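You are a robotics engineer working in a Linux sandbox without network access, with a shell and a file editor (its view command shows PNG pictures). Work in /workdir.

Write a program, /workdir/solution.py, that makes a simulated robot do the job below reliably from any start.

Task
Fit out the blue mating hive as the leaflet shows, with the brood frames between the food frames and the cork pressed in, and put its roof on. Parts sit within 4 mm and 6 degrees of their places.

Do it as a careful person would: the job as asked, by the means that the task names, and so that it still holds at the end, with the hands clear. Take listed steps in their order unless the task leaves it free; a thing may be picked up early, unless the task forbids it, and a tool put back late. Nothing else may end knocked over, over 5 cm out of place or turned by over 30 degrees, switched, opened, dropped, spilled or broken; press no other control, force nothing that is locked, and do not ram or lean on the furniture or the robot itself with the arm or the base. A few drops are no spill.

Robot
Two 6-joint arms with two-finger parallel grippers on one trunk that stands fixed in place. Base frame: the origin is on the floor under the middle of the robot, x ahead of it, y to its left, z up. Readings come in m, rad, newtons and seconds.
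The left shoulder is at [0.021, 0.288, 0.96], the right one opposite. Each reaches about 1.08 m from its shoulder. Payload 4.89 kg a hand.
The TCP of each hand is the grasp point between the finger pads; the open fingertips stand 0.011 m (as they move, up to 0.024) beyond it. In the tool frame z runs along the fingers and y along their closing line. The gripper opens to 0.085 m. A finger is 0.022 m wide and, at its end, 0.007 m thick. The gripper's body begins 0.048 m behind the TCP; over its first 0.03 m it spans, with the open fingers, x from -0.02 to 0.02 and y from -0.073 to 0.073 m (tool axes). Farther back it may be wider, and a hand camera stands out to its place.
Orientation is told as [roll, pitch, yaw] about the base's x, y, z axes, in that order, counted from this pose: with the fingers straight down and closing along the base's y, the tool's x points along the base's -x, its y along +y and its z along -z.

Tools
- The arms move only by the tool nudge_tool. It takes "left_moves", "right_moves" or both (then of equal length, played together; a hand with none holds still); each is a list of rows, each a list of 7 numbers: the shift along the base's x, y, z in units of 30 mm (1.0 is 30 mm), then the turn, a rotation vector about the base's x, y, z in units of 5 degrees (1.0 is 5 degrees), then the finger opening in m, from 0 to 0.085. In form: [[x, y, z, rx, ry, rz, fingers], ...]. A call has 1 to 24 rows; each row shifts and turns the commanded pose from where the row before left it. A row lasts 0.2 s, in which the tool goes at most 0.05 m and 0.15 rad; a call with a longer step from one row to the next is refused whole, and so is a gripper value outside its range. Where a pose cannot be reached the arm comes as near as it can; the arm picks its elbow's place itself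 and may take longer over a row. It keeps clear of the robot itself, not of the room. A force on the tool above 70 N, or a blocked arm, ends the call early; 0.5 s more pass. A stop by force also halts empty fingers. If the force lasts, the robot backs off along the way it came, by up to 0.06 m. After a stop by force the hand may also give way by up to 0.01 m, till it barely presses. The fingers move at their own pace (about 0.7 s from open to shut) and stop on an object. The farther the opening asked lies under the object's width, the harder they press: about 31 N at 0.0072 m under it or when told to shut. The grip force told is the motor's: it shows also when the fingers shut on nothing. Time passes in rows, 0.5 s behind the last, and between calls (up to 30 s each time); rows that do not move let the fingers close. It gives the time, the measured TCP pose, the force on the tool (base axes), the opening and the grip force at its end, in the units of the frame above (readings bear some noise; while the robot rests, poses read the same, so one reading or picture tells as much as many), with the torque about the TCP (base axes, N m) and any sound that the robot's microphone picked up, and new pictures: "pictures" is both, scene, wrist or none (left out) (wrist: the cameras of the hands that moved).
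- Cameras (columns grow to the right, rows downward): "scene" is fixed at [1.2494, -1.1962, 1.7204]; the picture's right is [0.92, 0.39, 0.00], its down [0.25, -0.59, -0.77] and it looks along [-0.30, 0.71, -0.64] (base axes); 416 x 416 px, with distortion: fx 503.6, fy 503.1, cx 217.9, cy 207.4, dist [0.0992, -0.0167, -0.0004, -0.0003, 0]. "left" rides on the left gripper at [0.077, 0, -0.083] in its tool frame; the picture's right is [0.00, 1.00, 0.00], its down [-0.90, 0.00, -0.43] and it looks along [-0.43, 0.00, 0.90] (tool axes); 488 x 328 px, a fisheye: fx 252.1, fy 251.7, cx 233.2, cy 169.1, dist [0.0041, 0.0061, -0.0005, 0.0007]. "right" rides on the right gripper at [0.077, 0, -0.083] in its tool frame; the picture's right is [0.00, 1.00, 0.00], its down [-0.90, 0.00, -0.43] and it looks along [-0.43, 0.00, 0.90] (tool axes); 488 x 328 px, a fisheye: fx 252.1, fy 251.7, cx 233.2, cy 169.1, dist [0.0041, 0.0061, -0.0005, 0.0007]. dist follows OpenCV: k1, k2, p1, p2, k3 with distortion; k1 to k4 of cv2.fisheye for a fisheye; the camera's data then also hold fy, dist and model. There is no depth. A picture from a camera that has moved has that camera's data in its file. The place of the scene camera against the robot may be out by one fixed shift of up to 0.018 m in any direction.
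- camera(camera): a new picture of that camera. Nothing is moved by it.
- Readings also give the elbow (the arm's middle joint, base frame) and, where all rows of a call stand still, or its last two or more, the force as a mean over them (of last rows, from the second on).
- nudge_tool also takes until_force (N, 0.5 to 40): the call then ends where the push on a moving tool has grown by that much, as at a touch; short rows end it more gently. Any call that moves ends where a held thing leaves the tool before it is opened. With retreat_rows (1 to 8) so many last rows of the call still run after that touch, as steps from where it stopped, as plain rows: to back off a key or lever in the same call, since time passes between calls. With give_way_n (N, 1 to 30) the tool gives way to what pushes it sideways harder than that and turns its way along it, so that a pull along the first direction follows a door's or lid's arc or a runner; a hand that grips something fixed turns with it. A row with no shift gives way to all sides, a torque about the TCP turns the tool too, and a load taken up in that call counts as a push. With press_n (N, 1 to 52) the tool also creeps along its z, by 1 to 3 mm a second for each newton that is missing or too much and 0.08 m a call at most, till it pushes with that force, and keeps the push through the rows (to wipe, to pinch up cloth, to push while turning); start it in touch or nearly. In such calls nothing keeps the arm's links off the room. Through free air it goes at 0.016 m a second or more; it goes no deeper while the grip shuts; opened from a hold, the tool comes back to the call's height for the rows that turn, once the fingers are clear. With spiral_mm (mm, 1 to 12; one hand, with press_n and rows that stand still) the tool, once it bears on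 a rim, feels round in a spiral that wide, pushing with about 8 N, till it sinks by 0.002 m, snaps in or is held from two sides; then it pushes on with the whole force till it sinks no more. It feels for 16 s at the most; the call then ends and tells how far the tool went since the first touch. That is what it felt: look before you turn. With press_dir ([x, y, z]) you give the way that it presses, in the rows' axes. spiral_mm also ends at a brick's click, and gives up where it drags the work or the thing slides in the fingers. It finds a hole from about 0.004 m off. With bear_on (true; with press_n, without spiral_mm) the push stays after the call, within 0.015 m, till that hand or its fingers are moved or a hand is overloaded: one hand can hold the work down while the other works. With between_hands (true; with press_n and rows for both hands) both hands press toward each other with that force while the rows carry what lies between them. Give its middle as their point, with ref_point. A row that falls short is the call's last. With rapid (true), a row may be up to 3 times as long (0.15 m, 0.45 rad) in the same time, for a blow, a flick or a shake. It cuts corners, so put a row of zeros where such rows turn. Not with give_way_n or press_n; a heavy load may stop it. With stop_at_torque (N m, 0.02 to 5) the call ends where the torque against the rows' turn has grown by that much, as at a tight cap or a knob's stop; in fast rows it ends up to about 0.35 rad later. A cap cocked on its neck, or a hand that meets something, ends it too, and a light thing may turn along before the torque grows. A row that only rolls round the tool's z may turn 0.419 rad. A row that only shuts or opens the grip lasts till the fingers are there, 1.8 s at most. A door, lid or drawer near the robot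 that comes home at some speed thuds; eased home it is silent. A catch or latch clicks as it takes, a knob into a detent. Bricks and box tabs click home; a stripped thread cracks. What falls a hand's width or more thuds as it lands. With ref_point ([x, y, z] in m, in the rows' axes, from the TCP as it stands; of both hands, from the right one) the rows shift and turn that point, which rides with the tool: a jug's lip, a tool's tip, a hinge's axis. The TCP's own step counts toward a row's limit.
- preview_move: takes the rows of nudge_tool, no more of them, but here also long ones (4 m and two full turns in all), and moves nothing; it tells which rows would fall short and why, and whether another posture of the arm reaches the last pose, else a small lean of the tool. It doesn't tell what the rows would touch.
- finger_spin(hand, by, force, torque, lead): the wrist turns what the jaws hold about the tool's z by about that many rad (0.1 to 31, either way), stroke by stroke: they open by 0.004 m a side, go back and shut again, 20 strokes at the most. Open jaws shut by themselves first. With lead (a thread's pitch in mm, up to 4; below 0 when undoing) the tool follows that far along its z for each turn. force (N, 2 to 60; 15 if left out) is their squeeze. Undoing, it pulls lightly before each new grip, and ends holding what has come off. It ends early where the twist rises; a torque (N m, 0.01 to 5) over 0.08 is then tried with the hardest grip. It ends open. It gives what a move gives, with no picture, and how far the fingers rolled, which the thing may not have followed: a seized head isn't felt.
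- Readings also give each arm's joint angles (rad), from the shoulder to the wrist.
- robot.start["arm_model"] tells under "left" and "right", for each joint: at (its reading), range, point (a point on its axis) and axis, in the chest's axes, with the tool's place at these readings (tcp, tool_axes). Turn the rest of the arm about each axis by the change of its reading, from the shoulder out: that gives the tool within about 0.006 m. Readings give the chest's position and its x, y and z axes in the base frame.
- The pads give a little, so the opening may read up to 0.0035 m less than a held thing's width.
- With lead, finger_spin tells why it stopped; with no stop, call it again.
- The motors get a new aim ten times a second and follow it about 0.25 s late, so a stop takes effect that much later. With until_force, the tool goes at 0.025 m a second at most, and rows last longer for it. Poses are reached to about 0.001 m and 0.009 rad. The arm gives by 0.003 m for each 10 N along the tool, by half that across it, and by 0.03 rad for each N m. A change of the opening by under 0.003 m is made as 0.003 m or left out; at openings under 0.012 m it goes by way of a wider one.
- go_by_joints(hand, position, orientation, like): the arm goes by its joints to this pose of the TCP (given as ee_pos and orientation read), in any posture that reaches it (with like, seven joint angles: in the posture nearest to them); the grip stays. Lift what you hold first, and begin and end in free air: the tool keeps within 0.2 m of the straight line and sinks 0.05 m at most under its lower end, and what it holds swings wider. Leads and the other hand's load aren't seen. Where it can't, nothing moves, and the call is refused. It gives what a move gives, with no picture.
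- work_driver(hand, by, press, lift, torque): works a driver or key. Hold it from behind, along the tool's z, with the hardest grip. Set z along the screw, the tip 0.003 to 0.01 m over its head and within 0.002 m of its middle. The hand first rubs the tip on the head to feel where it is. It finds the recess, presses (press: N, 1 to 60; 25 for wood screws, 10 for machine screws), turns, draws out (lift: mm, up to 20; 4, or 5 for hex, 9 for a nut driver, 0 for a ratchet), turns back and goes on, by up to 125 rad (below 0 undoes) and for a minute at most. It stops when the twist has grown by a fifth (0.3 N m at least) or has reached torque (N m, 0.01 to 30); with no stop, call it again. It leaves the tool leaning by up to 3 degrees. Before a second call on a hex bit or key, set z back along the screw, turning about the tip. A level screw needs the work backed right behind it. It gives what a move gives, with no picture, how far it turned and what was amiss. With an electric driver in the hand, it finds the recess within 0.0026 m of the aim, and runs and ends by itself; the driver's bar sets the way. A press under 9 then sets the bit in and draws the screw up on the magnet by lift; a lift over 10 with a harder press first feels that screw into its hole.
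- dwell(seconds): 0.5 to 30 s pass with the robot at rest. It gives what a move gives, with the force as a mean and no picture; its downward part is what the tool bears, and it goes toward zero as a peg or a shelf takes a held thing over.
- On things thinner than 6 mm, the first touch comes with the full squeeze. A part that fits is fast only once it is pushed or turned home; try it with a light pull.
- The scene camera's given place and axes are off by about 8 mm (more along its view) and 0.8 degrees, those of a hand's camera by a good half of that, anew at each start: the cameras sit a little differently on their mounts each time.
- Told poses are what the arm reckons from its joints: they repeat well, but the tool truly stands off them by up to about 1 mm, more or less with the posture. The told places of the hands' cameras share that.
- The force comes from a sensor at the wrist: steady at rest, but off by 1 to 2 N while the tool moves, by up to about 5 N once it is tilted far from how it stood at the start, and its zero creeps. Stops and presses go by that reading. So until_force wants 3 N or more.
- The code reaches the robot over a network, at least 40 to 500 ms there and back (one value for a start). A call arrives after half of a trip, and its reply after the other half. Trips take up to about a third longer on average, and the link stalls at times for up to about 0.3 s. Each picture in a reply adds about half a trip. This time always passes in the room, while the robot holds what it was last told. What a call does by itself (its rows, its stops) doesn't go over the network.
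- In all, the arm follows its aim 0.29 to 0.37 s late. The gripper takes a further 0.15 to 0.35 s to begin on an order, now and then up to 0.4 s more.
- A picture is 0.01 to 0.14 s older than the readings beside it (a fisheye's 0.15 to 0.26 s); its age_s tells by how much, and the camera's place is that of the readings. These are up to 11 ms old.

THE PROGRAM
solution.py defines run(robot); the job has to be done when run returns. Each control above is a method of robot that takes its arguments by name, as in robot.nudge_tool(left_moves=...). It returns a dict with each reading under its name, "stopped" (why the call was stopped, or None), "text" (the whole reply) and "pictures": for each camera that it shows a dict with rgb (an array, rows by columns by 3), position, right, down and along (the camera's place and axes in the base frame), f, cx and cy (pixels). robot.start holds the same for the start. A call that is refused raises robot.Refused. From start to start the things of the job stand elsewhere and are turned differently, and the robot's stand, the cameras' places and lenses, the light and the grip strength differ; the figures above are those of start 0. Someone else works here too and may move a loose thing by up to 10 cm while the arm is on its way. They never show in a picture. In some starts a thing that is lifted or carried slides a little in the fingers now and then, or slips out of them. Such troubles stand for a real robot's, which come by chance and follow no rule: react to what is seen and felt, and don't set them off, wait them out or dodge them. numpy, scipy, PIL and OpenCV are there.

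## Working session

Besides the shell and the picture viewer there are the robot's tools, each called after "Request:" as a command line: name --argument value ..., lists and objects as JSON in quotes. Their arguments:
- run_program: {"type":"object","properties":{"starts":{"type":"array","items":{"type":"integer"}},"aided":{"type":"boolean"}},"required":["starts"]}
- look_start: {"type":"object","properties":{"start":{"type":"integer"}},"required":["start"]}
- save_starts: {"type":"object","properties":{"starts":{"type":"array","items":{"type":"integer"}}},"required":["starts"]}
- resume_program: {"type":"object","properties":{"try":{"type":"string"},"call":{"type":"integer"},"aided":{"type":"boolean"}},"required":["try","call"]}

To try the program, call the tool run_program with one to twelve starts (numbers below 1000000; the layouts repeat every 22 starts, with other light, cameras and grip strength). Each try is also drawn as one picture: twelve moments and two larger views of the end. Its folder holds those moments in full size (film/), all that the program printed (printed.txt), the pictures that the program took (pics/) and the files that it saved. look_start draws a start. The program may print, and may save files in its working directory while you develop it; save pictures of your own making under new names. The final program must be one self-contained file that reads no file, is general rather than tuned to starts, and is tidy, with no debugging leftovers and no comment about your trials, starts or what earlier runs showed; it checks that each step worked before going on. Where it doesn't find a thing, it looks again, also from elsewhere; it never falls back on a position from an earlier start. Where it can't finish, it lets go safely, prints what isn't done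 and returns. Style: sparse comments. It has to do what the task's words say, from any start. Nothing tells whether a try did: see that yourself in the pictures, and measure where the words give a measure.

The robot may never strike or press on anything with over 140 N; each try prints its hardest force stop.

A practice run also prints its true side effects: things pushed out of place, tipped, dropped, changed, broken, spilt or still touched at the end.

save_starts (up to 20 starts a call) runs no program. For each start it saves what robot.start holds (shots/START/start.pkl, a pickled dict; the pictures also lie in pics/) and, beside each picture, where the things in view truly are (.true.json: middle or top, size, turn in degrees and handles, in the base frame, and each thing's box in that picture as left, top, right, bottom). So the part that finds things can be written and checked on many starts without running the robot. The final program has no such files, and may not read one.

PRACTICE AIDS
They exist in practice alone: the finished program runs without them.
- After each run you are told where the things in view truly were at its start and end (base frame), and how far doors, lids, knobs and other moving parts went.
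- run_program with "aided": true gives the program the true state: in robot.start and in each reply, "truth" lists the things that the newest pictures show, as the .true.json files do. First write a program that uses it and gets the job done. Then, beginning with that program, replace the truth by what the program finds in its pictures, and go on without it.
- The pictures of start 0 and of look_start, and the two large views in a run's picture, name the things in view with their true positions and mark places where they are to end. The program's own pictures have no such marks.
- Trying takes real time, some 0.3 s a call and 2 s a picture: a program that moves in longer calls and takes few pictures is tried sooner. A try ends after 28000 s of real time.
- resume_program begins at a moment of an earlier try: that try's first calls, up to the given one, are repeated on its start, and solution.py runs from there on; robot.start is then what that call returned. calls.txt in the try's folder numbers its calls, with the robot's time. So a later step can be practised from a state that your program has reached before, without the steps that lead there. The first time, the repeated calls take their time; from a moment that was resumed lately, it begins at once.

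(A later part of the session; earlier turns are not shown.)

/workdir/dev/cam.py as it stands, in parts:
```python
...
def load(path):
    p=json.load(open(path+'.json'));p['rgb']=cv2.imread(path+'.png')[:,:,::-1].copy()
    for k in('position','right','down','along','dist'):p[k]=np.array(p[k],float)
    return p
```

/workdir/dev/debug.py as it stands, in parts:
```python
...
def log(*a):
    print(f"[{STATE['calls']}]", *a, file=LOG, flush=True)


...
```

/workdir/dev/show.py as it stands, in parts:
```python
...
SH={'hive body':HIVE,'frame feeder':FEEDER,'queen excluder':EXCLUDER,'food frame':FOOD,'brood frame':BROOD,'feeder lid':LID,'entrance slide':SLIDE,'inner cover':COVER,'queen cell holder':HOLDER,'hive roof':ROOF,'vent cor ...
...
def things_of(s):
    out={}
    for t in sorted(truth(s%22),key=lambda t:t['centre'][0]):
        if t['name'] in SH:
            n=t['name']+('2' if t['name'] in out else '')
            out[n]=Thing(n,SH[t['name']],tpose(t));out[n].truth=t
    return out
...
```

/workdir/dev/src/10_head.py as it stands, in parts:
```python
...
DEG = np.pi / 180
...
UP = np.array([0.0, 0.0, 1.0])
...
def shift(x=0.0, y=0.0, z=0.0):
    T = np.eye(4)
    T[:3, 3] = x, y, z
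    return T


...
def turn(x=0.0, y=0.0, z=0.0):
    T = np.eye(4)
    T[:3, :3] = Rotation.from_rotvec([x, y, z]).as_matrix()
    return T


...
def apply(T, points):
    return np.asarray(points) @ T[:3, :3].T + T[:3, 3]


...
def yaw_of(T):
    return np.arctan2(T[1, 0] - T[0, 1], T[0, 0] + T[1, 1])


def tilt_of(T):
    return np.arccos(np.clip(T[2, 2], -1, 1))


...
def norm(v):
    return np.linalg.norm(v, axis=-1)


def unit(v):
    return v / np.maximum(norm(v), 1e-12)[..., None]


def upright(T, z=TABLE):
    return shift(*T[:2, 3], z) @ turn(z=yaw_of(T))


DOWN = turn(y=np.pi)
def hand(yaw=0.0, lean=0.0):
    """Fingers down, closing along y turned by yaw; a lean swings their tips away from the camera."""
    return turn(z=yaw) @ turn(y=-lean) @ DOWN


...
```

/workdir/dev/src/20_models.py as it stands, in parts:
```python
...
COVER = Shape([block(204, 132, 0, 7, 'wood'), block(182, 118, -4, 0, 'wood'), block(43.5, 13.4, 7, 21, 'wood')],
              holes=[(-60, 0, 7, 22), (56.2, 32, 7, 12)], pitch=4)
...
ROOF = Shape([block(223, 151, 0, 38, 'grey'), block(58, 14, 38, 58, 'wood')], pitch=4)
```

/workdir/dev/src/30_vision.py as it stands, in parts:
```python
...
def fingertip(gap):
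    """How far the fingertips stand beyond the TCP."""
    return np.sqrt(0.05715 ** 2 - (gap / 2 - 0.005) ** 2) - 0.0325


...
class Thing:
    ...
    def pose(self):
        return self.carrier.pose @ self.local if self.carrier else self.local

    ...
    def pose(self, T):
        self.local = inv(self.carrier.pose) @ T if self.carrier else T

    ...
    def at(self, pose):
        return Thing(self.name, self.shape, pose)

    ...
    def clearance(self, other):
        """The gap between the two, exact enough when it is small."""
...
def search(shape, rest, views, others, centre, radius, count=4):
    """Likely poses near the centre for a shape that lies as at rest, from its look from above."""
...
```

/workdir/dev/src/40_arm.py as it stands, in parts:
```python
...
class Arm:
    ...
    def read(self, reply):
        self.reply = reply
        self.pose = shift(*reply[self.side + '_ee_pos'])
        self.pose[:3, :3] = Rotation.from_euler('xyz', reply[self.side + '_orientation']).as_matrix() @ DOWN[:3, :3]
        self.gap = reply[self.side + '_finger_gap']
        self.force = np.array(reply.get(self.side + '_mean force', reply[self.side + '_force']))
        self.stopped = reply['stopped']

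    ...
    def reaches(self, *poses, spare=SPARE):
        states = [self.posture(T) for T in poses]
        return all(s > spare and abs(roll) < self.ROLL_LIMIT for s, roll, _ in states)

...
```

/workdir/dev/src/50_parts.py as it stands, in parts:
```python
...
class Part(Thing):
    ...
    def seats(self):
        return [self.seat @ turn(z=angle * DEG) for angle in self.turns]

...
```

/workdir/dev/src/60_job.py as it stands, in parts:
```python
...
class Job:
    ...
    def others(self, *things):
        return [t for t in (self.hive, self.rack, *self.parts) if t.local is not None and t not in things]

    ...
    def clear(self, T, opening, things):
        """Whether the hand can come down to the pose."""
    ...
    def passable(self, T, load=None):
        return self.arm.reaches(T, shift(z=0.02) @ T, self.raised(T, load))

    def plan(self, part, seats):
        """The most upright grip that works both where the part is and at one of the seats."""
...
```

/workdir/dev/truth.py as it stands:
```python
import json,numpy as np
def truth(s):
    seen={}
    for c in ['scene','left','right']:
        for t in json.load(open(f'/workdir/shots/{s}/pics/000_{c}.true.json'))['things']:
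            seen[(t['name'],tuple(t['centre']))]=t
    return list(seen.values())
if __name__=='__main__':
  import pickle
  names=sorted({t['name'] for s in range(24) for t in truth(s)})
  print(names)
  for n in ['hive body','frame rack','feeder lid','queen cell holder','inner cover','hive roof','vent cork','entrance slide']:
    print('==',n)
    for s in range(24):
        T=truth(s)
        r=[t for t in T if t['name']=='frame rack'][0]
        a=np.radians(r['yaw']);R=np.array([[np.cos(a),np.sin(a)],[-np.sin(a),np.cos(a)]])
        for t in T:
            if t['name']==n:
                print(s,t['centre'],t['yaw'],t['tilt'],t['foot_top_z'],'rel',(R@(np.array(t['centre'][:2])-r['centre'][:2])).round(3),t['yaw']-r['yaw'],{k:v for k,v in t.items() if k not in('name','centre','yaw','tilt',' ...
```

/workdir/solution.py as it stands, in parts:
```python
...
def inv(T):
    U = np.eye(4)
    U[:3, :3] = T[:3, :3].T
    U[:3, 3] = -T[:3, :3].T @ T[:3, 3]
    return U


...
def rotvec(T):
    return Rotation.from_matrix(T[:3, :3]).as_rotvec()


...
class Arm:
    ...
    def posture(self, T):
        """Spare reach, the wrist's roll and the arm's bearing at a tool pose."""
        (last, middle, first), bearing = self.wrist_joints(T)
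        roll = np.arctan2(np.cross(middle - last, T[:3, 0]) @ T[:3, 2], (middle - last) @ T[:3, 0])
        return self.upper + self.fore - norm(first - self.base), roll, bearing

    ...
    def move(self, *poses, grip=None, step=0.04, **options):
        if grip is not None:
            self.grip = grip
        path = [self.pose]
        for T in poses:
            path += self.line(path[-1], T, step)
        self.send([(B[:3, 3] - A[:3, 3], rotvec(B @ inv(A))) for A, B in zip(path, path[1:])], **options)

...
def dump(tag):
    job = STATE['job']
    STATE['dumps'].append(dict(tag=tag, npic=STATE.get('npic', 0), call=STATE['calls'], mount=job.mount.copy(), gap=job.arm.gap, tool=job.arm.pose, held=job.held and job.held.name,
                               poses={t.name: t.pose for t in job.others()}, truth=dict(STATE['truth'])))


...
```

View /workdir/runs/018_start20/film.png

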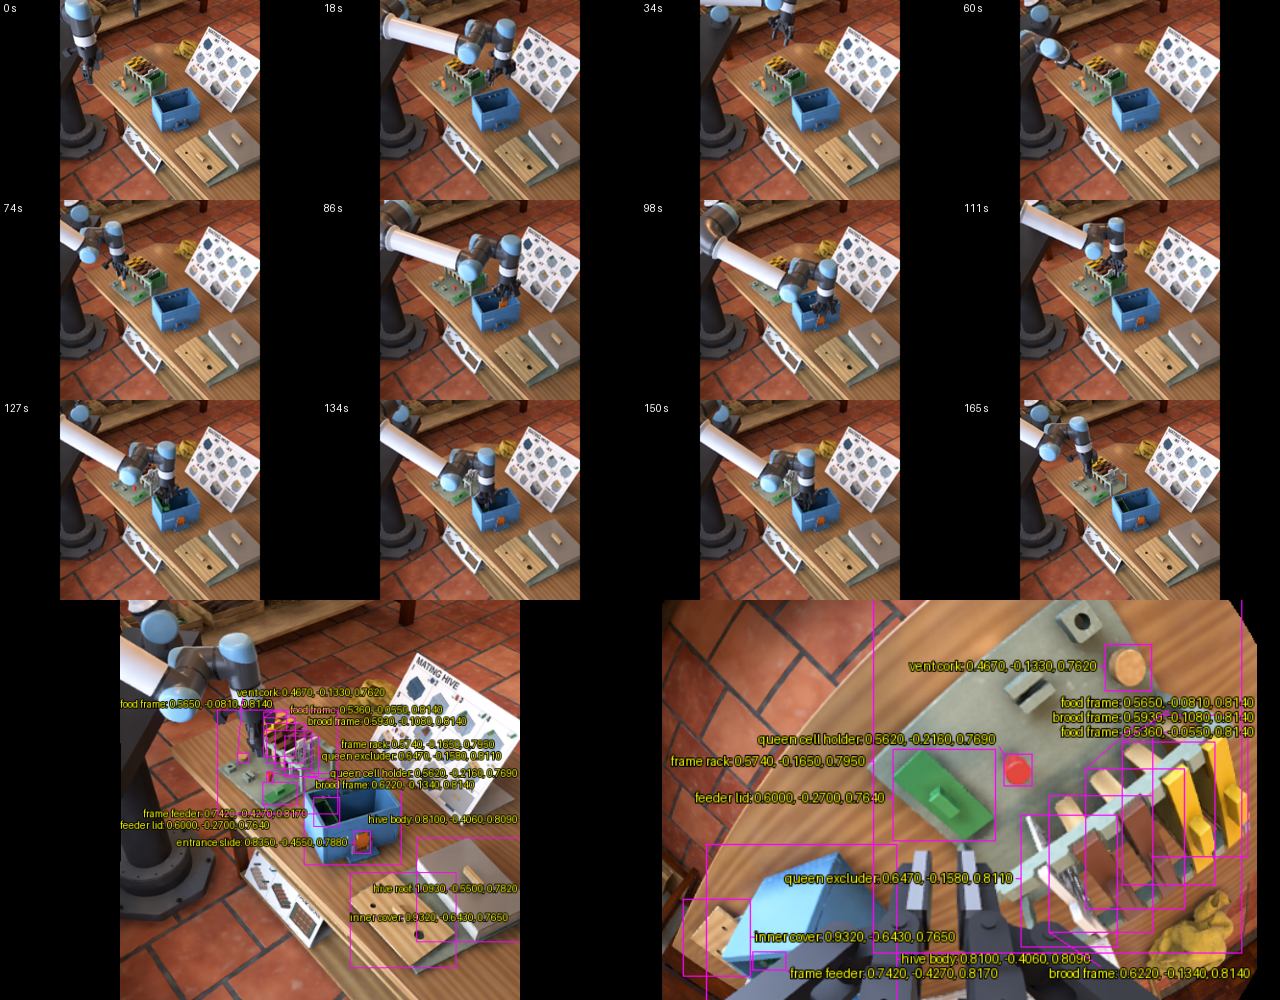

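```bash
cd /workdir; cat > dev/plans.py <<'EOF'
exec(open('/workdir/dev/show.py').read())
TRUE={v:k for k,v in SH.items()}
class Fake:
    def __init__(s,n):s.start=pickle.load(open(f'/workdir/shots/{n}/start.pkl','rb'))
def job_of(n):
    job=Job(Fake(n));T=things_of(n)
    job.hive.pose=upright(T['hive body'].pose);job.rack.pose=upright(T['frame rack'].pose)
    for p in job.parts:
        k=TRUE[p.shape];k=k if k in T else k+'2'
        p.pose=T.pop(k).pose
    return job
if __name__=='__main__':
  for n in map(int,sys.argv[2:] or range(22)):
    job=job_of(n);out=[]
    for p in job.parts:
        if sys.argv[1]=='all' or any(k in p.name for k in sys.argv[1].split(',')):
            pl=job.plan(p,p.seats());r=norm((p.pose[:3,3]-job.arm.base)[:2])
            out.append(f"{p.name.split()[-1][:4]}:"+(f"NONE(r{r:.2f})" if pl is None else f"w{pl.width*1000:.0f}/l{tilt_of(pl.grasp@DOWN)/DEG:.0f}"+(f"(r{r:.2f})" if p.shape in(COVER,ROOF) else '')))
        p.pose=p.base.pose@p.seat
    print(n,*out,flush=True)
EOF
(python3 dev/plans.py all 0 1 2 3 4 5 6 7 8 9 10 > /tmp/a.txt &  python3 dev/plans.py all 11 12 13 14 15 16 17 18 19 20 21 > /tmp/b.txt; wait); cat /tmp/a.txt /tmp/b.txt; python3 - <<'EOF'
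import sys;sys.path.insert(0,'/workdir/dev')
from truth import truth
for s in (0,1,3,7,9,10,12,14,20):
    print(s,[(t['name'],t['centre'],t['size'],t['yaw']) for t in truth(s) if 'board' in t['name'] or 'roof' in t['name'] or 'cover' in t['name']])
print({t['name'] for s in range(22) for t in truth(s)})
EOF
```

```text
0 slid:w28/l2 feed:w3/l0 lid:w26/l0 excl:w30/l0 fram:w30/l0 fram:w30/l0 fram:w30/l0 fram:w30/l0 cove:w14/l5(r0.93) hold:w20/l0 cork:w30/l0 roof:NONE(r1.04)
1 slid:w28/l0 feed:w3/l0 lid:w26/l0 excl:w30/l0 fram:w30/l0 fram:w30/l0 fram:w30/l0 fram:w30/l0 cove:NONE(r1.02) hold:w20/l0 cork:w30/l0 roof:NONE(r1.07)
2 slid:w28/l0 feed:w3/l0 lid:w26/l0 excl:w30/l0 fram:w30/l0 fram:w30/l0 fram:w30/l0 fram:w30/l0 cove:w14/l0(r0.88) hold:w20/l0 cork:w30/l0 roof:w58/l40(r1.02)
3 slid:w28/l0 feed:w3/l0 lid:w26/l0 excl:w30/l0 fram:w30/l0 fram:w30/l0 fram:w30/l0 fram:w30/l0 cove:w14/l0(r0.91) hold:w20/l0 cork:w30/l0 roof:NONE(r1.05)
4 slid:w28/l0 feed:w3/l0 lid:w26/l0 excl:w30/l0 fram:w30/l0 fram:w30/l0 fram:w30/l0 fram:w30/l0 cove:w14/l15(r0.97) hold:w20/l0 cork:w30/l0 roof:NONE(r1.06)
5 slid:w28/l0 feed:w3/l0 lid:w26/l20 excl:w30/l0 fram:w30/l0 fram:w30/l0 fram:w30/l0 fram:w30/l0 cove:w14/l0(r0.91) hold:w20/l0 cork:w30/l0 roof:w14/l35(r1.04)
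6 slid:w28/l0 feed:w3/l0 lid:w26/l0 excl:w30/l0 fram:w30/l0 fram:w30/l0 fram:w30/l0 fram:w30/l0 cove:w14/l0(r0.89) hold:w20/l0 cork:w30/l0 roof:NONE(r1.03)
7 slid:w28/l5 feed:w3/l0 lid:w26/l0 excl:w30/l0 fram:w30/l0 fram:w30/l0 fram:w30/l0 fram:w30/l0 cove:w44/l10(r0.95) hold:w20/l0 cork:w30/l0 roof:w58/l45(r1.05)
8 slid:w28/l0 feed:w3/l0 lid:w26/l0 excl:w30/l0 fram:w30/l0 fram:w30/l0 fram:w30/l0 fram:w30/l0 cove:w14/l15(r0.96) hold:w20/l0 cork:w30/l0 roof:w14/l35(r1.02)
9 slid:w28/l0 feed:w3/l0 lid:w26/l0 excl:w30/l0 fram:w30/l0 fram:w30/l0 fram:w30/l0 fram:w30/l0 cove:w14/l2(r0.92) hold:w20/l0 cork:w30/l0 roof:NONE(r1.04)
10 slid:w28/l0 feed:w3/l0 lid:w26/l0 excl:w30/l0 fram:w30/l0 fram:w30/l5 fram:w30/l0 fram:w30/l10 cove:w14/l0(r0.89) hold:w20/l2 cork:w30/l0 roof:w14/l35(r1.03)
11 slid:w28/l0 feed:w3/l0 lid:w26/l0 excl:w30/l0 fram:w30/l0 fram:w30/l0 fram:w30/l0 fram:w30/l0 cove:w14/l2(r0.92) hold:w20/l0 cork:w30/l0 roof:NONE(r1.04)
12 slid:w28/l0 feed:w3/l0 lid:w26/l0 excl:w30/l0 fram:w30/l0 fram:w30/l0 fram:w30/l0 fram:w30/l0 cove:w14/l0(r0.91) hold:w20/l0 cork:w30/l0 roof:w58/l45(r1.04)
13 slid:w28/l0 feed:w3/l0 lid:w26/l0 excl:w30/l0 fram:w30/l0 fram:w30/l0 fram:w30/l0 fram:w30/l0 cove:w14/l0(r0.91) hold:w20/l0 cork:w30/l0 roof:w14/l40(r1.06)
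14 slid:w28/l0 feed:w3/l0 lid:w26/l0 excl:w30/l0 fram:w30/l0 fram:w30/l0 fram:w30/l0 fram:w30/l0 cove:w14/l10(r0.95) hold:w20/l0 cork:w30/l0 roof:NONE(r1.05)
15 slid:w28/l0 feed:w3/l0 lid:w26/l0 excl:w30/l0 fram:w30/l0 fram:w30/l0 fram:w30/l0 fram:w30/l0 cove:w14/l0(r0.85) hold:w20/l0 cork:w30/l0 roof:w14/l20(r0.96)
16 slid:w28/l0 feed:w3/l0 lid:w26/l0 excl:w30/l0 fram:w30/l0 fram:w30/l0 fram:w30/l0 fram:w30/l0 cove:w14/l15(r0.97) hold:w20/l0 cork:w30/l0 roof:w58/l35(r1.01)
17 slid:w28/l0 feed:w3/l0 lid:w26/l0 excl:w30/l0 fram:w30/l0 fram:w30/l0 fram:w30/l0 fram:w30/l0 cove:w14/l0(r0.83) hold:w20/l0 cork:w30/l0 roof:w14/l25(r0.98)
18 slid:w28/l0 feed:w3/l0 lid:w26/l0 excl:w30/l0 fram:w30/l0 fram:w30/l0 fram:w30/l0 fram:w30/l0 cove:w14/l10(r0.94) hold:w20/l0 cork:w30/l0 roof:w14/l35(r1.02)
19 slid:w28/l0 feed:w3/l0 lid:w26/l0 excl:w30/l0 fram:w30/l0 fram:w30/l0 fram:w30/l0 fram:w30/l0 cove:w14/l0(r0.91) hold:w20/l0 cork:w30/l0 roof:NONE(r1.03)
20 slid:w28/l0 feed:w3/l0 lid:NONE(r0.56) excl:w30/l0 fram:w30/l0 fram:w30/l0 fram:w30/l0 fram:w30/l0 cove:w14/l0(r0.90) hold:w20/l0 cork:w30/l0 roof:w58/l45(r1.04)
21 slid:w28/l0 feed:w3/l0 lid:NONE(r0.56) excl:w30/l0 fram:w30/l0 fram:w30/l0 fram:w30/l0 fram:w30/l0 cove:w14/l0(r0.90) hold:w20/l0 cork:w30/l0 roof:w58/l30(r1.00)
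0 [('inner cover', [0.978, -0.548, 0.765], [0.204, 0.132, 0.025], -48.0), ('hive roof', [1.101, -0.437, 0.782], [0.223, 0.151, 0.058], -48.0)]
1 [('inner cover', [1.065, -0.603, 0.765], [0.204, 0.132, 0.025], -23.0), ('hive roof', [1.13, -0.45, 0.782], [0.223, 0.151, 0.058], -23.0)]
3 [('inner cover', [0.957, -0.573, 0.765], [0.204, 0.132, 0.025], -38.0), ('hive roof', [1.11, -0.457, 0.782], [0.223, 0.151, 0.058], -49.0)]
7 [('inner cover', [1.007, -0.481, 0.765], [0.204, 0.132, 0.025], -61.0), ('hive roof', [1.099, -0.284, 0.782], [0.223, 0.151, 0.058], -50.0)]
9 [('inner cover', [0.968, -0.546, 0.765], [0.204, 0.132, 0.025], -47.0), ('hive roof', [1.103, -0.371, 0.781], [0.223, 0.151, 0.058], 136.0)]
10 [('inner cover', [0.94, -0.515, 0.765], [0.204, 0.132, 0.025], 140.0), ('hive roof', [1.089, -0.35, 0.78], [0.223, 0.151, 0.058], 163.0)]
12 [('inner cover', [0.946, -0.628, 0.765], [0.204, 0.132, 0.025], -64.0), ('hive roof', [1.096, -0.555, 0.782], [0.223, 0.151, 0.058], -64.0)]
14 [('inner cover', [0.989, -0.639, 0.765], [0.204, 0.132, 0.025], -45.0), ('hive roof', [1.107, -0.522, 0.782], [0.223, 0.151, 0.058], -45.0)]
20 [('inner cover', [0.932, -0.643, 0.765], [0.204, 0.132, 0.025], 132.0), ('hive roof', [1.093, -0.55, 0.782], [0.223, 0.151, 0.058], -57.0)]
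{'feeder lid', 'hive roof', 'vent cork', 'inner cover', 'queen cell holder', 'food frame', 'queen excluder', 'entrance slide', 'yellow t-shirt', 'hive body', 'frame rack', 'brood frame', 'frame feeder'}
```

```bash
cd /workdir; cat > /tmp/t.py <<'EOF'
__name__='x'
exec(open('/workdir/dev/plans.py').read())
for n in (0,1,3,4,6,9,11,14,19):
  job=job_of(n);self=job
  for p in job.parts[:-1]:p.pose=p.base.pose@p.seat
  part=job.parts[-1]
  inward = unit(np.r_[(self.arm.base - part.pose[:3, 3])[:2], 0])
  ways = [apply(turn(z=angle * DEG), 0.06 * inward) for angle in (0, 20, -20, 40, -40, 60, -60)]
  print(n,'hive',job.hive.pose[:2,3],round(yaw_of(job.hive.pose)/DEG),'roof',part.pose[:2,3],round(yaw_of(part.pose)/DEG),'clr',[round(part.at(shift(*w) @ part.pose).clearance(job.hive)*1000) for w in ways],round(part.clearance(job.hive)*1000))
  top=0.038
  for tilt in range(0,61,5):
    c=[0,0,0]
    for reach, angle in itertools.product((0.03, 0.045), range(0, 360, 30)):
            spot = apply(part.pose, [reach * np.cos(angle * DEG), reach * np.sin(angle * DEG), top])
            T = shift(*spot + UP * 0.012) @ hand(np.arctan2(-inward[1], -inward[0]), -tilt * DEG) @ shift(z=-fingertip(0))
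            c[0]+=self.arm.reaches(T);c[1]+=self.passable(T);c[2]+=self.passable(T) and self.clear(T,0,self.others())
    print(tilt,c,end='; ')
  print()
EOF
python3 /tmp/t.py
```

```text
0 hive [ 0.85 -0.26] 109 roof [ 1.1  -0.44] -48 clr [22, 35, 13, 50, 7, 67, 8] 53
0 [0, 0, 0]; 5 [0, 0, 0]; 10 [0, 0, 0]; 15 [0, 0, 0]; 20 [0, 0, 0]; 25 [0, 0, 0]; 30 [0, 0, 0]; 35 [0, 0, 0]; 40 [0, 0, 0]; 45 [0, 0, 0]; 50 [0, 0, 0]; 55 [0, 0, 0]; 60 [0, 0, 0]; 
1 hive [ 0.84 -0.2 ] 147 roof [ 1.13 -0.45] -23 clr [25, 46, 80, 64, 81, 78, 91] 32
0 [0, 0, 0]; 5 [0, 0, 0]; 10 [0, 0, 0]; 15 [0, 0, 0]; 20 [0, 0, 0]; 25 [0, 0, 0]; 30 [0, 0, 0]; 35 [0, 0, 0]; 40 [0, 0, 0]; 45 [0, 0, 0]; 50 [0, 0, 0]; 55 [0, 0, 0]; 60 [0, 0, 0]; 
3 hive [ 0.86 -0.25] 157 roof [ 1.11 -0.46] -49 clr [37, 49, 28, 66, 22, 23, 31] 78
0 [0, 0, 0]; 5 [0, 0, 0]; 10 [0, 0, 0]; 15 [0, 0, 0]; 20 [0, 0, 0]; 25 [0, 0, 0]; 30 [0, 0, 0]; 35 [0, 0, 0]; 40 [0, 0, 0]; 45 [0, 0, 0]; 50 [0, 0, 0]; 55 [0, 0, 0]; 60 [0, 0, 0]; 
4 hive [ 0.83 -0.26] 17 roof [ 1.12 -0.46] -36 clr [51, 72, 45, 86, 44, 21, 49] 33
0 [0, 0, 0]; 5 [0, 0, 0]; 10 [0, 0, 0]; 15 [0, 0, 0]; 20 [0, 0, 0]; 25 [0, 0, 0]; 30 [0, 0, 0]; 35 [0, 0, 0]; 40 [0, 0, 0]; 45 [0, 0, 0]; 50 [0, 0, 0]; 55 [0, 0, 0]; 60 [0, 0, 0]; 
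6 hive [ 0.78 -0.31] 117 roof [ 1.09 -0.44] -36 clr [34, 45, 27, 21, 23, 37, 39] 68
0 [0, 0, 0]; 5 [0, 0, 0]; 10 [0, 0, 0]; 15 [0, 0, 0]; 20 [0, 0, 0]; 25 [0, 0, 0]; 30 [0, 0, 0]; 35 [0, 0, 0]; 40 [0, 0, 0]; 45 [0, 0, 0]; 50 [0, 0, 0]; 55 [0, 0, 0]; 60 [0, 0, 0]; 
9 hive [ 0.81 -0.27] -84 roof [ 1.1  -0.37] 136 clr [20, 25, 23, 36, 32, 53, 48] 80
0 [0, 0, 0]; 5 [0, 0, 0]; 10 [0, 0, 0]; 15 [0, 0, 0]; 20 [0, 0, 0]; 25 [0, 0, 0]; 30 [0, 0, 0]; 35 [0, 0, 0]; 40 [0, 0, 0]; 45 [0, 0, 0]; 50 [0, 0, 0]; 55 [0, 0, 0]; 60 [0, 0, 0]; 
11 hive [ 0.81 -0.23] 49 roof [ 1.1  -0.35] -39 clr [50, 66, 39, 85, 34, 106, 37] 42
0 [0, 0, 0]; 5 [0, 0, 0]; 10 [0, 0, 0]; 15 [0, 0, 0]; 20 [0, 0, 0]; 25 [0, 0, 0]; 30 [0, 0, 0]; 35 [0, 0, 0]; 40 [0, 0, 0]; 45 [0, 0, 0]; 50 [0, 0, 0]; 55 [0, 0, 0]; 60 [0, 0, 0]; 
14 hive [ 0.83 -0.31] 67 roof [ 1.11 -0.52] -45 clr [71, 84, 64, 98, 63, 114, 23] 48
0 [0, 0, 0]; 5 [0, 0, 0]; 10 [0, 0, 0]; 15 [0, 0, 0]; 20 [0, 0, 0]; 25 [0, 0, 0]; 30 [0, 0, 0]; 35 [0, 0, 0]; 40 [0, 0, 0]; 45 [0, 0, 0]; 50 [0, 0, 0]; 55 [0, 0, 0]; 60 [0, 0, 0]; 
19 hive [ 0.81 -0.32] 33 roof [ 1.08 -0.48] -41 clr [41, 53, 33, 69, 31, 86, 35] 80
0 [0, 0, 0]; 5 [0, 0, 0]; 10 [0, 0, 0]; 15 [0, 0, 0]; 20 [0, 0, 0]; 25 [0, 0, 0]; 30 [0, 0, 0]; 35 [0, 0, 0]; 40 [0, 0, 0]; 45 [0, 0, 0]; 50 [0, 0, 0]; 55 [0, 0, 0]; 60 [0, 0, 0]; 
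```

View /workdir/runs/018_start0/film.png

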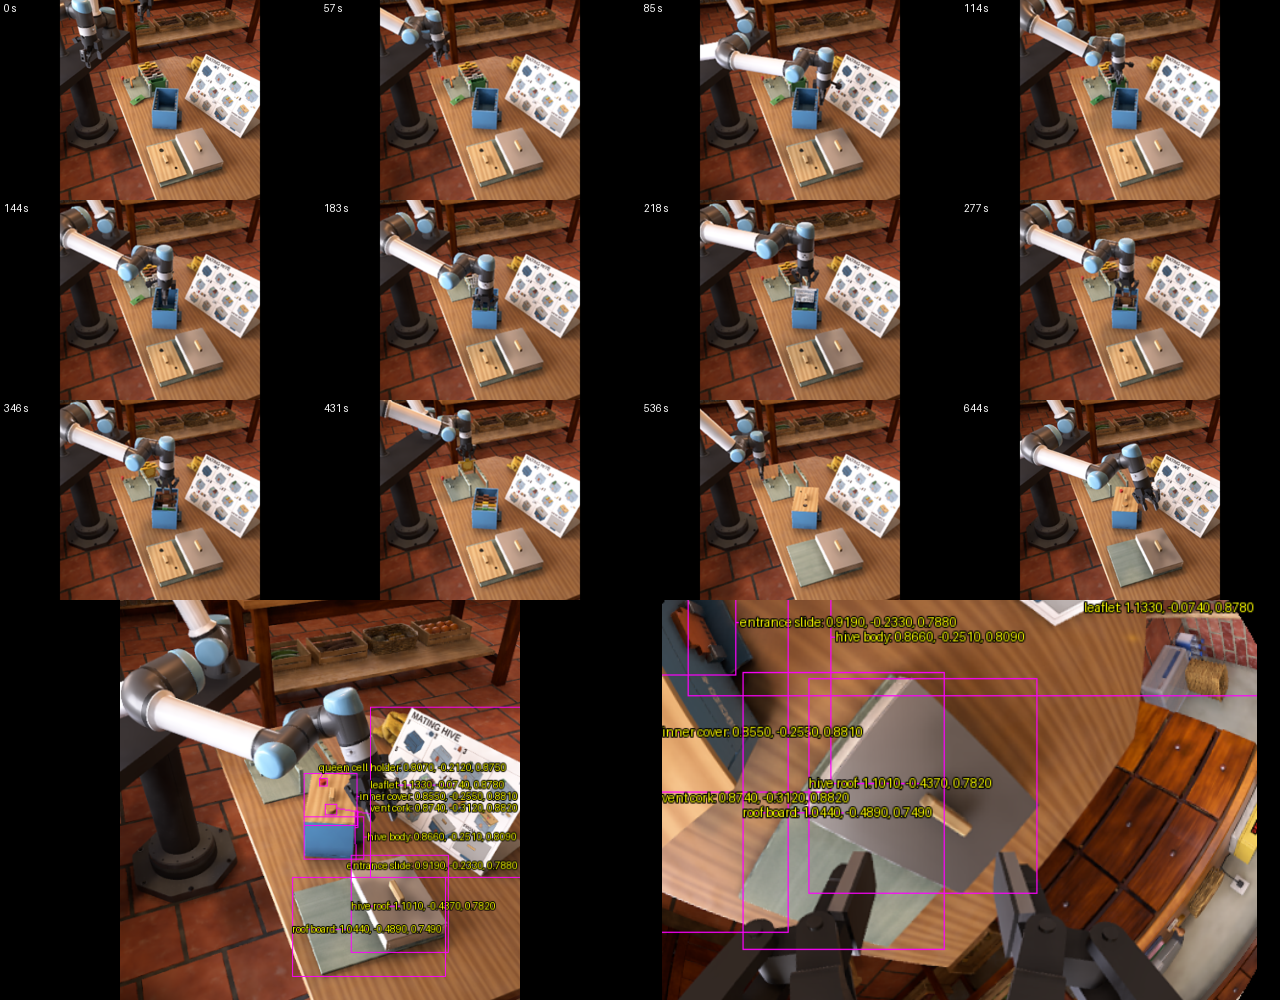

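```bash
cd /workdir; grep -h "short\|reach" runs/018_start{17,20,7}/log.txt | cut -c1-330 | head -12; head -12 runs/018_start20/calls.txt | cut -c1-250;  sed -n '186,202p' runs/018_start17/calls.txt | cut -c1-200; grep -h "   !" runs/01[5-8]*/log.txt | grep -v "touch\|short" | cut -c1-200 | head
```

```text
[195]    ! None [ 0.6 -1.7  1.2] [178.2  28.4 825.1] ["right hand out of reach, approached as far as the arm can: row 5 (row 5: the arm would meet the robot's body; short by 0.008 m and 0.0 rad)"]
[198]    ! None [ 0.4 -1.1  0.4] [-26.9   1.7 939.3] ["right hand out of reach, approached as far as the arm can: row 15 (row 15: the arm would meet the robot's body; short by 0.004 m and 0.035 rad)"]
[200]    ! None [ 0.3 -0.8  0.4] [-26.7   2.1 940.1] ["right hand out of reach, approached as far as the arm can: row 2 (row 2: the arm would meet the robot's body; short by 0.006 m and 0.122 rad)"]
[201]    ! None [ 0.5 -1.2  0.3] [-28.2   1.6 939.7] ["right hand out of reach, approached as far as the arm can: row 2 (row 2: the arm would meet the robot's body; short by 0.005 m and 0.105 rad)"]
[9]    ! None [ 2.1 -0.1  2.5] [ 433.9 -258.2  931.7] ["right hand out of reach, approached as far as the arm can: row 7 (row 7: the arm would meet the robot's body; short by 0.008 m and 0.122 rad)"]
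[52] install TROUBLE no grip reaches the feeder lid
[53] install TROUBLE no grip reaches the feeder lid
[54] install TROUBLE no grip reaches the feeder lid
    raise Trouble(f'no grip reaches the {part.name}')
<run_path>.Trouble: no grip reaches the feeder lid
[16]    ! None [ 0.6  0.1 -0.7] [ 921.7 -170.2 1013.5] ['right hand out of reach, approached as far as the arm can: row 4 (row 4: joint 3 at its end (1 is at the shoulder); short by 0.013 m and 0.0 rad)']
1 3.3 s nudge_tool
2 12.2 s nudge_tool
3 13.2 s nudge_tool
4 17.6 s nudge_tool
5 22.1 s nudge_tool
6 26.5 s nudge_tool
7 34.4 s nudge_tool
8 60.3 s nudge_tool
9 62.5 s nudge_tool
10 69.1 s nudge_tool
11 72.0 s nudge_tool
12 73.3 s nudge_tool
186 483.8 s nudge_tool
187 485.7 s nudge_tool
188 487.3 s nudge_tool
189 490.5 s nudge_tool
190 496.6 s nudge_tool
191 499.2 s nudge_tool
192 508.5 s nudge_tool
193 510.5 s nudge_tool
194 522.9 s nudge_tool
195 524.7 s nudge_tool
196 530.6 s nudge_tool
197 532.0 s nudge_tool
198 539.7 s nudge_tool
199 541.1 s nudge_tool
200 542.4 s nudge_tool
201 543.8 s nudge_tool
[96]    ! stopped in row 14 (right hand): the force on the tool change [-0.5 -0.6  1.5] [ 880.1 -327.8  880.7] []
[117]    ! stopped in row 11 (right hand): the force on the tool change [-0.5  0.7  1.1] [ 880.9 -330.7  880.2] []
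[41]    ! stopped in row 24 (right hand): the force on the tool change [-0.9 -0.5 -0.5] [ 832.7 -227.1  863.9] []
[49]    ! stopped in row 11 (right hand): the force on the tool change [0.1 0.1 0.9] [ 831.6 -227.3  859.1] []
[68]    ! stopped in row 13 (right hand): the force on the tool change [-0.7  0.4  1.3] [ 817.2 -237.1  878.7] []
[103]    ! stopped in row 24 (right hand): the force on the tool change [ 2.   0.6 -0.5] [ 883.4 -192.8  881.8] []
[118]    ! stopped in row 10 (right hand): the force on the tool change [ 0.5 -1.   0.3] [ 883.2 -189.5  876.5] []
[134]    ! stopped in row 24 (right hand): the force on the tool change [0.8 0.1 0.1] [ 905.6 -176.1  881.4] []
[195]    ! stopped in row 11 (right hand): the force on the tool change [ 1.   0.2 -0.8] [ 873.  -197.6  906.4] []
[213]    ! stopped in row 23 (right hand): the force on the tool change [ 0.2 -0.4  2.1] [ 902.2 -139.4  907.9] []
```

View /workdir/runs/018_start17/film.png

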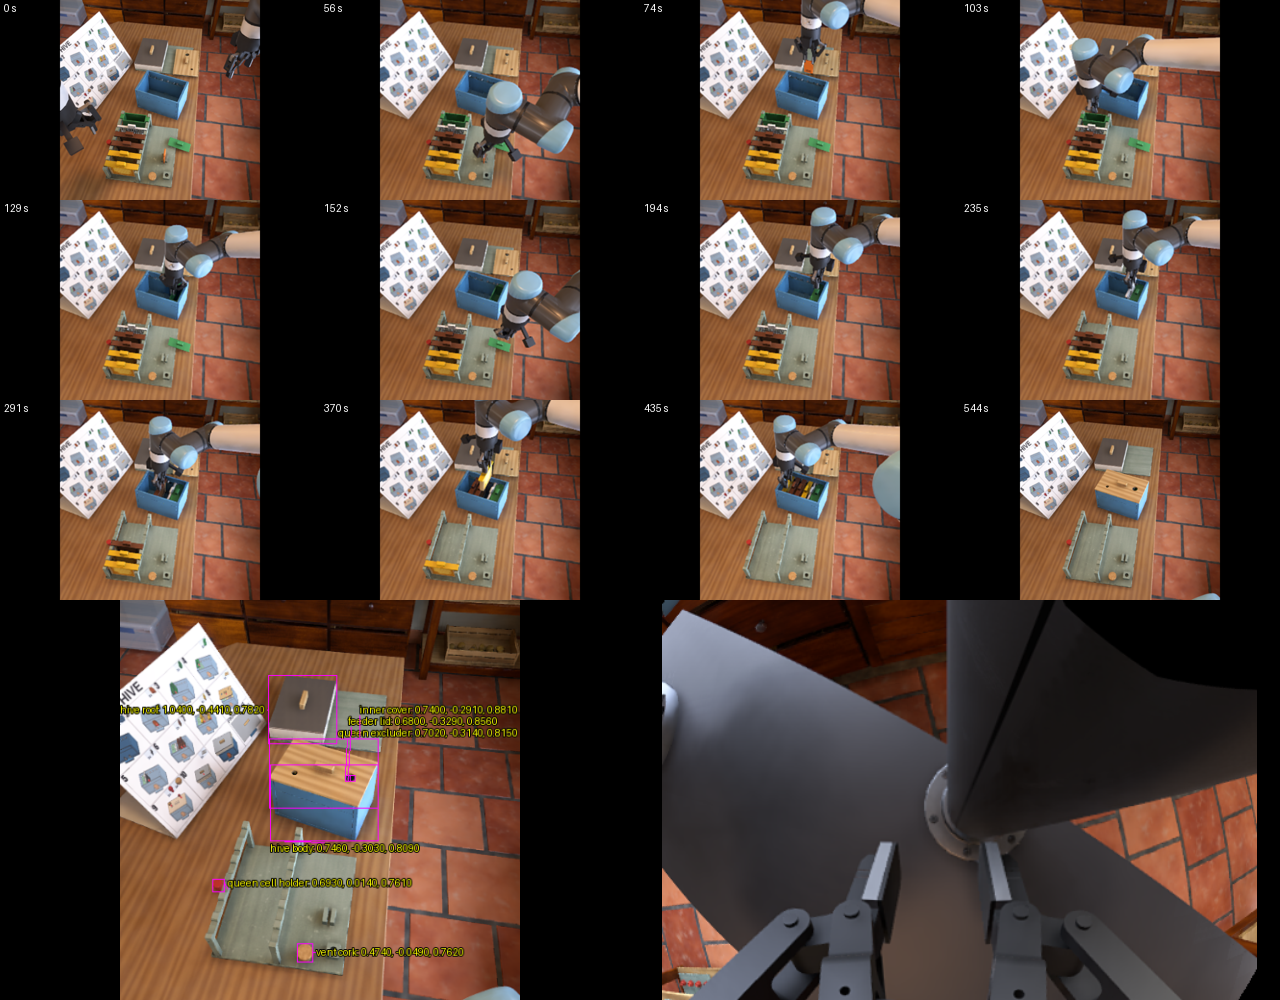

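```bash
cd /workdir; grep "holder" runs/018_start17/log.txt | cut -c1-150 | head -8; python3 - <<'EOF'
import glob,re,numpy as np,collections
S=collections.defaultdict(lambda:[[],[]])
for f in glob.glob('/workdir/runs/01[5-8]*/log.txt'):
    for l in open(f):
        m=re.search(r'match (.*?) (True|False) score (\S+) at .* err \[(.*?)\]',l)
        if m and m[2]=='True':
            e=np.linalg.norm([float(x) for x in m[4].split()][:2]) if m[1] not in('hive','rack') else 0
            S[m[1].replace('first ','').replace('second ','')][e>10].append(float(m[3]))
for k,(a,b) in S.items():print(k,len(a),np.percentile(a,[0,2,10,50]).round(2),'false',sorted(b)[-6:])
EOF
```

```text
[6]   match queen cell holder True score 0.19 at [224   3 753] yaw -33.8 tilt 74.0 | err [-468.6  -11.1   -7.9] dyaw -85.8 truetilt 0
[191]   match queen cell holder False score 0.01 at [224   3 753] yaw -33.8 tilt 74.0 | err [-468.6  -11.1   -7.9] dyaw -85.8 truetilt 0
[191]   match queen cell holder False score 0.12 at [224   3 753] yaw -33.8 tilt 74.0 | err [-468.6  -11.1   -7.9] dyaw -85.8 truetilt 0
[193]   match queen cell holder False score 0.01 at [224   3 753] yaw -33.8 tilt 74.0 | err [-468.6  -11.1   -7.9] dyaw -85.8 truetilt 0
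[193]   match queen cell holder True score 0.16 at [171   0 753] yaw 76.6 tilt 74.0 | err [-521.9  -14.3   -7.9] dyaw 24.6 truetilt 0
[193]   plan queen cell holder w 20 grasp yaw 0 lean 25 tip [0. 0. 6.] seat yaw 0 3.2s
[195]   match queen cell holder False score 0.02 at [171   0 753] yaw 76.6 tilt 74.0 | err [-521.9  -14.3   -7.9] dyaw 24.6 truetilt 0
[197]   match queen cell holder False score 0.02 at [171   0 753] yaw 76.6 tilt 74.0 | err [-521.9  -14.3   -7.9] dyaw 24.6 truetilt 0Traceback (most recent call last):
  File "<stdin>", line 8, in <module>
TypeError: list indices must be integers or slices, not numpy.bool
```

```bash
cd /workdir; cat > dev/scores.py <<'EOF'
import glob,re,sys,numpy as np,collections
S=collections.defaultdict(lambda:[[],[]])
for f in glob.glob(f'/workdir/runs/{sys.argv[1]}*/log.txt'):
    for l in open(f):
        m=re.search(r'match (.*?) (True|False) score (\S+) at .* err \[(.*?)\]',l)
        if m and m[2]=='True':
            e=np.linalg.norm([float(x) for x in m[4].split()][:2]) if m[1] not in('hive','rack') else 0
            S[m[1].replace('first ','').replace('second ','')][int(e>10)].append(float(m[3]))
for k,(a,b) in S.items():print(k,len(a),np.percentile(a,[0,2,10,50]).round(2),'false',len(b),sorted(b)[-6:])
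EOF
python3 dev/scores.py '01[5-8]'; cat runs/018_start7/log.txt | sed -n '30,44p' | cut -c1-200; cat runs/018_start7/printed.txt; grep -n "slipped" -B8 runs/016_start14/log.txt | cut -c1-200 | head -12
```

```text
rack 16 [0.21 0.21 0.22 0.27] false 0 []
entrance slide 79 [0.2  0.25 0.43 0.62] false 0 []
feeder 105 [0.2  0.27 0.29 0.47] false 0 []
feeder lid 85 [0.35 0.42 0.44 0.54] false 0 []
queen excluder 64 [0.28 0.34 0.39 0.46] false 0 []
brood frame 142 [0.22 0.23 0.34 0.48] false 0 []
food frame 115 [0.37 0.37 0.41 0.47] false 0 []
inner cover 97 [0.41 0.43 0.49 0.62] false 0 []
queen cell holder 42 [0.49 0.52 0.57 0.7 ] false 3 [0.16, 0.19, 0.19]
cork 42 [0.25 0.25 0.39 0.7 ] false 0 []
roof 32 [0.56 0.57 0.58 0.64] false 0 []
hive 413 [0.2  0.38 0.43 0.61] false 0 []
[8]   match entrance slide True score 0.73 at [553 -45 787] yaw -45.2 tilt 0.0 | err [2.1 0.2 0.5] dyaw 0.8 truetilt 0
[8]   match entrance slide True score 0.64 at [553 -45 786] yaw -45.6 tilt 0.1 | err [ 2.2  0.4 -0.3] dyaw 0.4 truetilt 0
[13] fetched entrance slide True gap 28.0
[14]    ! stopped in row 24 (right hand): the held thing left the tool [-0.4 -0.1 -0.1] [ 922.8 -170.5  976.3] []
[14] install TROUBLE it slipped out of the fingers
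[16]    ! None [ 0.6  0.1 -0.7] [ 921.7 -170.2 1013.5] ['right hand out of reach, approached as far as the arm can: row 4 (row 4: joint 3 at its end (1 is at the shoulder); short by 0.013 m and 0.0 ra
[16] put back
[18]   match entrance slide False score 0.03 at [ 918 -168  927] yaw 81.9 tilt 2.1 | err [-58.2  -0.  179.5] dyaw -55.1 truetilt 90
[18]   match entrance slide False score 0.00 at [ 918 -168  927] yaw 81.9 tilt 2.1 | err [-58.2  -0.  179.5] dyaw -55.1 truetilt 90
[18]   ^locate 0.0s
[19]   match entrance slide False score 0.07 at [ 918 -168  927] yaw 81.9 tilt 2.1 | err [-58.2  -0.  179.5] dyaw -55.1 truetilt 90
[19]   match entrance slide False score 0.03 at [ 918 -168  927] yaw 81.9 tilt 2.1 | err [-58.2  -0.  179.5] dyaw -55.1 truetilt 90
[19]   ^locate 0.0s
[20]   match entrance slide False score 0.04 at [ 918 -168  927] yaw 81.9 tilt 2.1 | err [-58.2  -0.  179.5] dyaw -55.1 truetilt 90
[20]   match entrance slide False score 0.00 at [ 918 -168  927] yaw 81.9 tilt 2.1 | err [-58.2  -0.  179.5] dyaw -55.1 truetilt 90
EXC the entrance slide was not found
```

View /workdir/runs/018_start7/film.png

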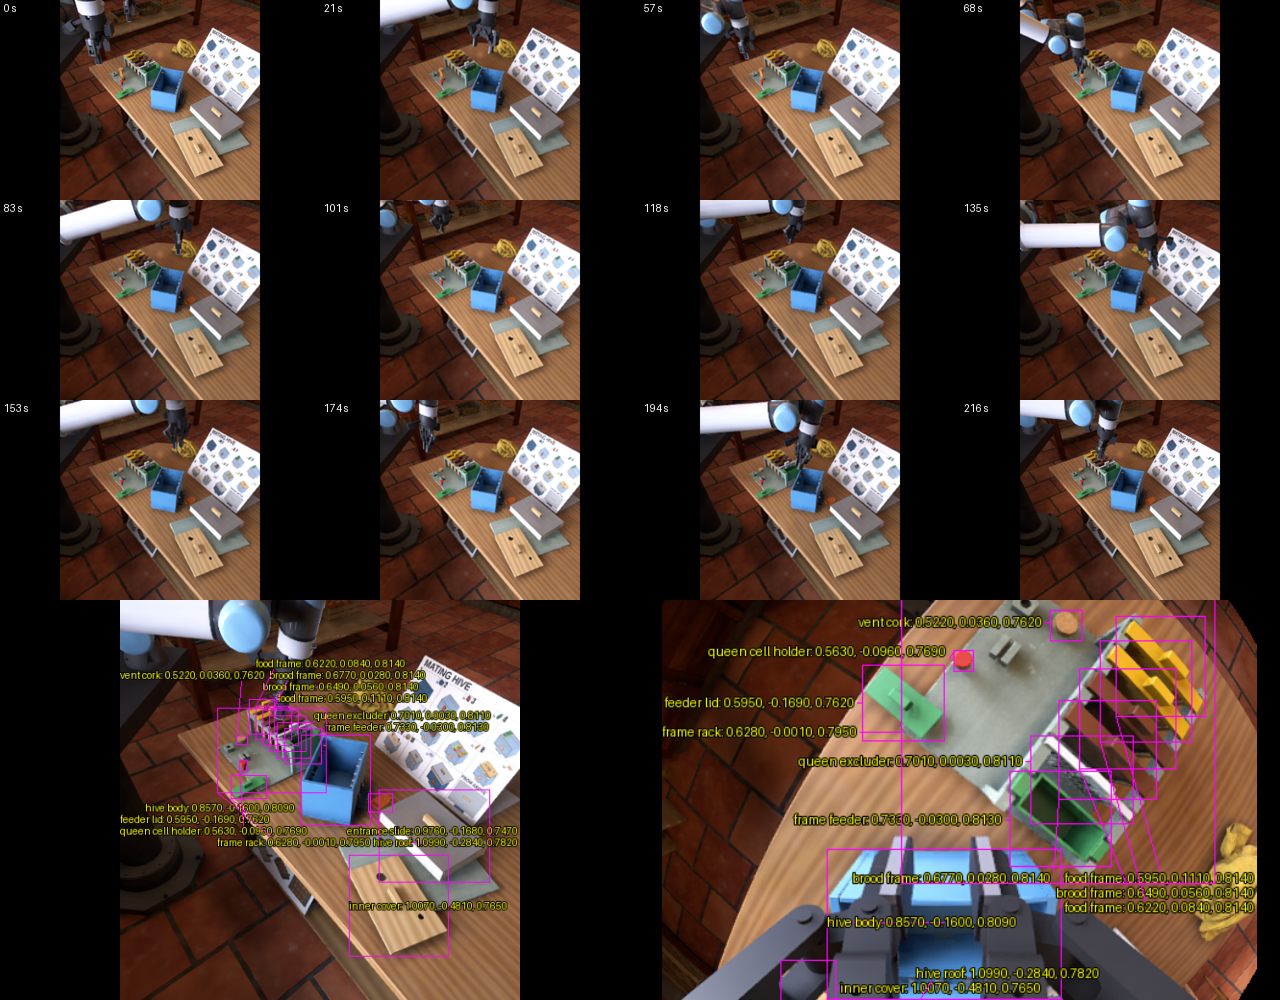

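```bash
cd /workdir; cat > /tmp/prev.py <<'EOF'


def run(robot):
    import pickle
    arm = Arm(robot, 'right')
    Arm(robot, 'left').move(shift(0.42, 0.45, 1.2) @ hand())
    rng = np.random.default_rng(1)
    out = []
    for k in range(8):
        yaw0 = (k * 45 - 157) * DEG
        arm.move(shift(0.62, -0.2, 1.05) @ hand(yaw0))
        for _ in range(70):
            r, b = rng.uniform(0.3, 0.75), rng.uniform(-10, 60) * DEG
            t, a = rng.uniform(0, 55) * DEG, rng.uniform(0, 6.28)
            T = shift(*(arm.base[:2] + r * np.array([np.cos(b), np.sin(b)])), rng.uniform(0.76, 1.0)) @ turn(t * np.cos(a), t * np.sin(a)) @ hand(yaw0 + rng.uniform(-22, 22) * DEG)
            if not arm.reaches(T) or abs(arm.posture(T)[1] - arm.posture(arm.pose)[1]) > 2:
                continue
            d, w = (T - arm.pose)[:3, 3], rotvec(T @ inv(arm.pose))
            try:
                rep = robot.preview_move(right_moves=[[*map(float, d / 0.03), *map(float, w / (5 * DEG)), 0.05]])
                out.append((T, rep['text']))
            except robot.Refused as e:
                out.append((T, 'REFUSED ' + str(e)))
    pickle.dump(out, open('prev.pkl', 'wb'))
EOF
cat dev/src/[1-4]*.py /tmp/prev.py > solution.py
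```

```text
(no output)
```

Request:
run_program --starts '[15]'

```text
start 15: the program ran to its end; ended at 72 s after 515 calls; force stops 0; side effects: none; picture: runs/019_start15/film.png
truly, at the start (base frame, m): hive body middle [0.817, -0.305, 0.809], turned -24.0 degrees; frame feeder middle [0.686, -0.184, 0.813], turned -45.0 degrees; queen excluder middle [0.653, -0.151, 0.811], turned -45.0 degrees; food frame middle [0.546, -0.044, 0.814], turned -45.0 degrees; brood frame middle [0.601, -0.099, 0.814], turned -45.0 degrees; brood frame middle [0.629, -0.126, 0.814], turned -45.0 degrees; food frame middle [0.573, -0.071, 0.814], turned -45.0 degrees; feeder lid middle [0.512, -0.29, 0.762], turned -39.0 degrees; entrance slide middle [0.504, -0.2, 0.786], turned -45.0 degrees; inner cover middle [0.889, -0.618, 0.765], turned -51.0 degrees; queen cell holder middle [0.422, -0.083, 0.761], turned -87.0 degrees; hive roof middle [1.018, -0.514, 0.782], turned -51.0 degrees; vent cork middle [0.474, -0.12, 0.762], turned -45.0 degrees; frame rack middle [0.58, -0.155, 0.795], turned -45.0 degrees
truly, at the end (base frame, m): hive body middle [0.817, -0.305, 0.809], turned -24.0 degrees; frame feeder middle [0.686, -0.184, 0.813], turned -45.0 degrees; queen excluder middle [0.653, -0.151, 0.811], turned -45.0 degrees; food frame middle [0.546, -0.044, 0.814], turned -45.0 degrees; brood frame middle [0.601, -0.099, 0.814], turned -45.0 degrees; brood frame middle [0.629, -0.126, 0.814], turned -45.0 degrees; food frame middle [0.573, -0.071, 0.814], turned -45.0 degrees; feeder lid middle [0.512, -0.29, 0.762], turned -39.0 degrees; entrance slide middle [0.504, -0.2, 0.786], turned -45.0 degrees; inner cover middle [0.889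, -0.618, 0.765], turned -51.0 degrees; queen cell holder middle [0.422, -0.083, 0.761], turned -87.0 degrees; hive roof middle [1.018, -0.514, 0.782], turned -51.0 degrees; vent cork middle [0.474, -0.12, 0.762], turned -45.0 degrees; frame rack middle [0.58, -0.155, 0.795], turned -45.0 degrees
```

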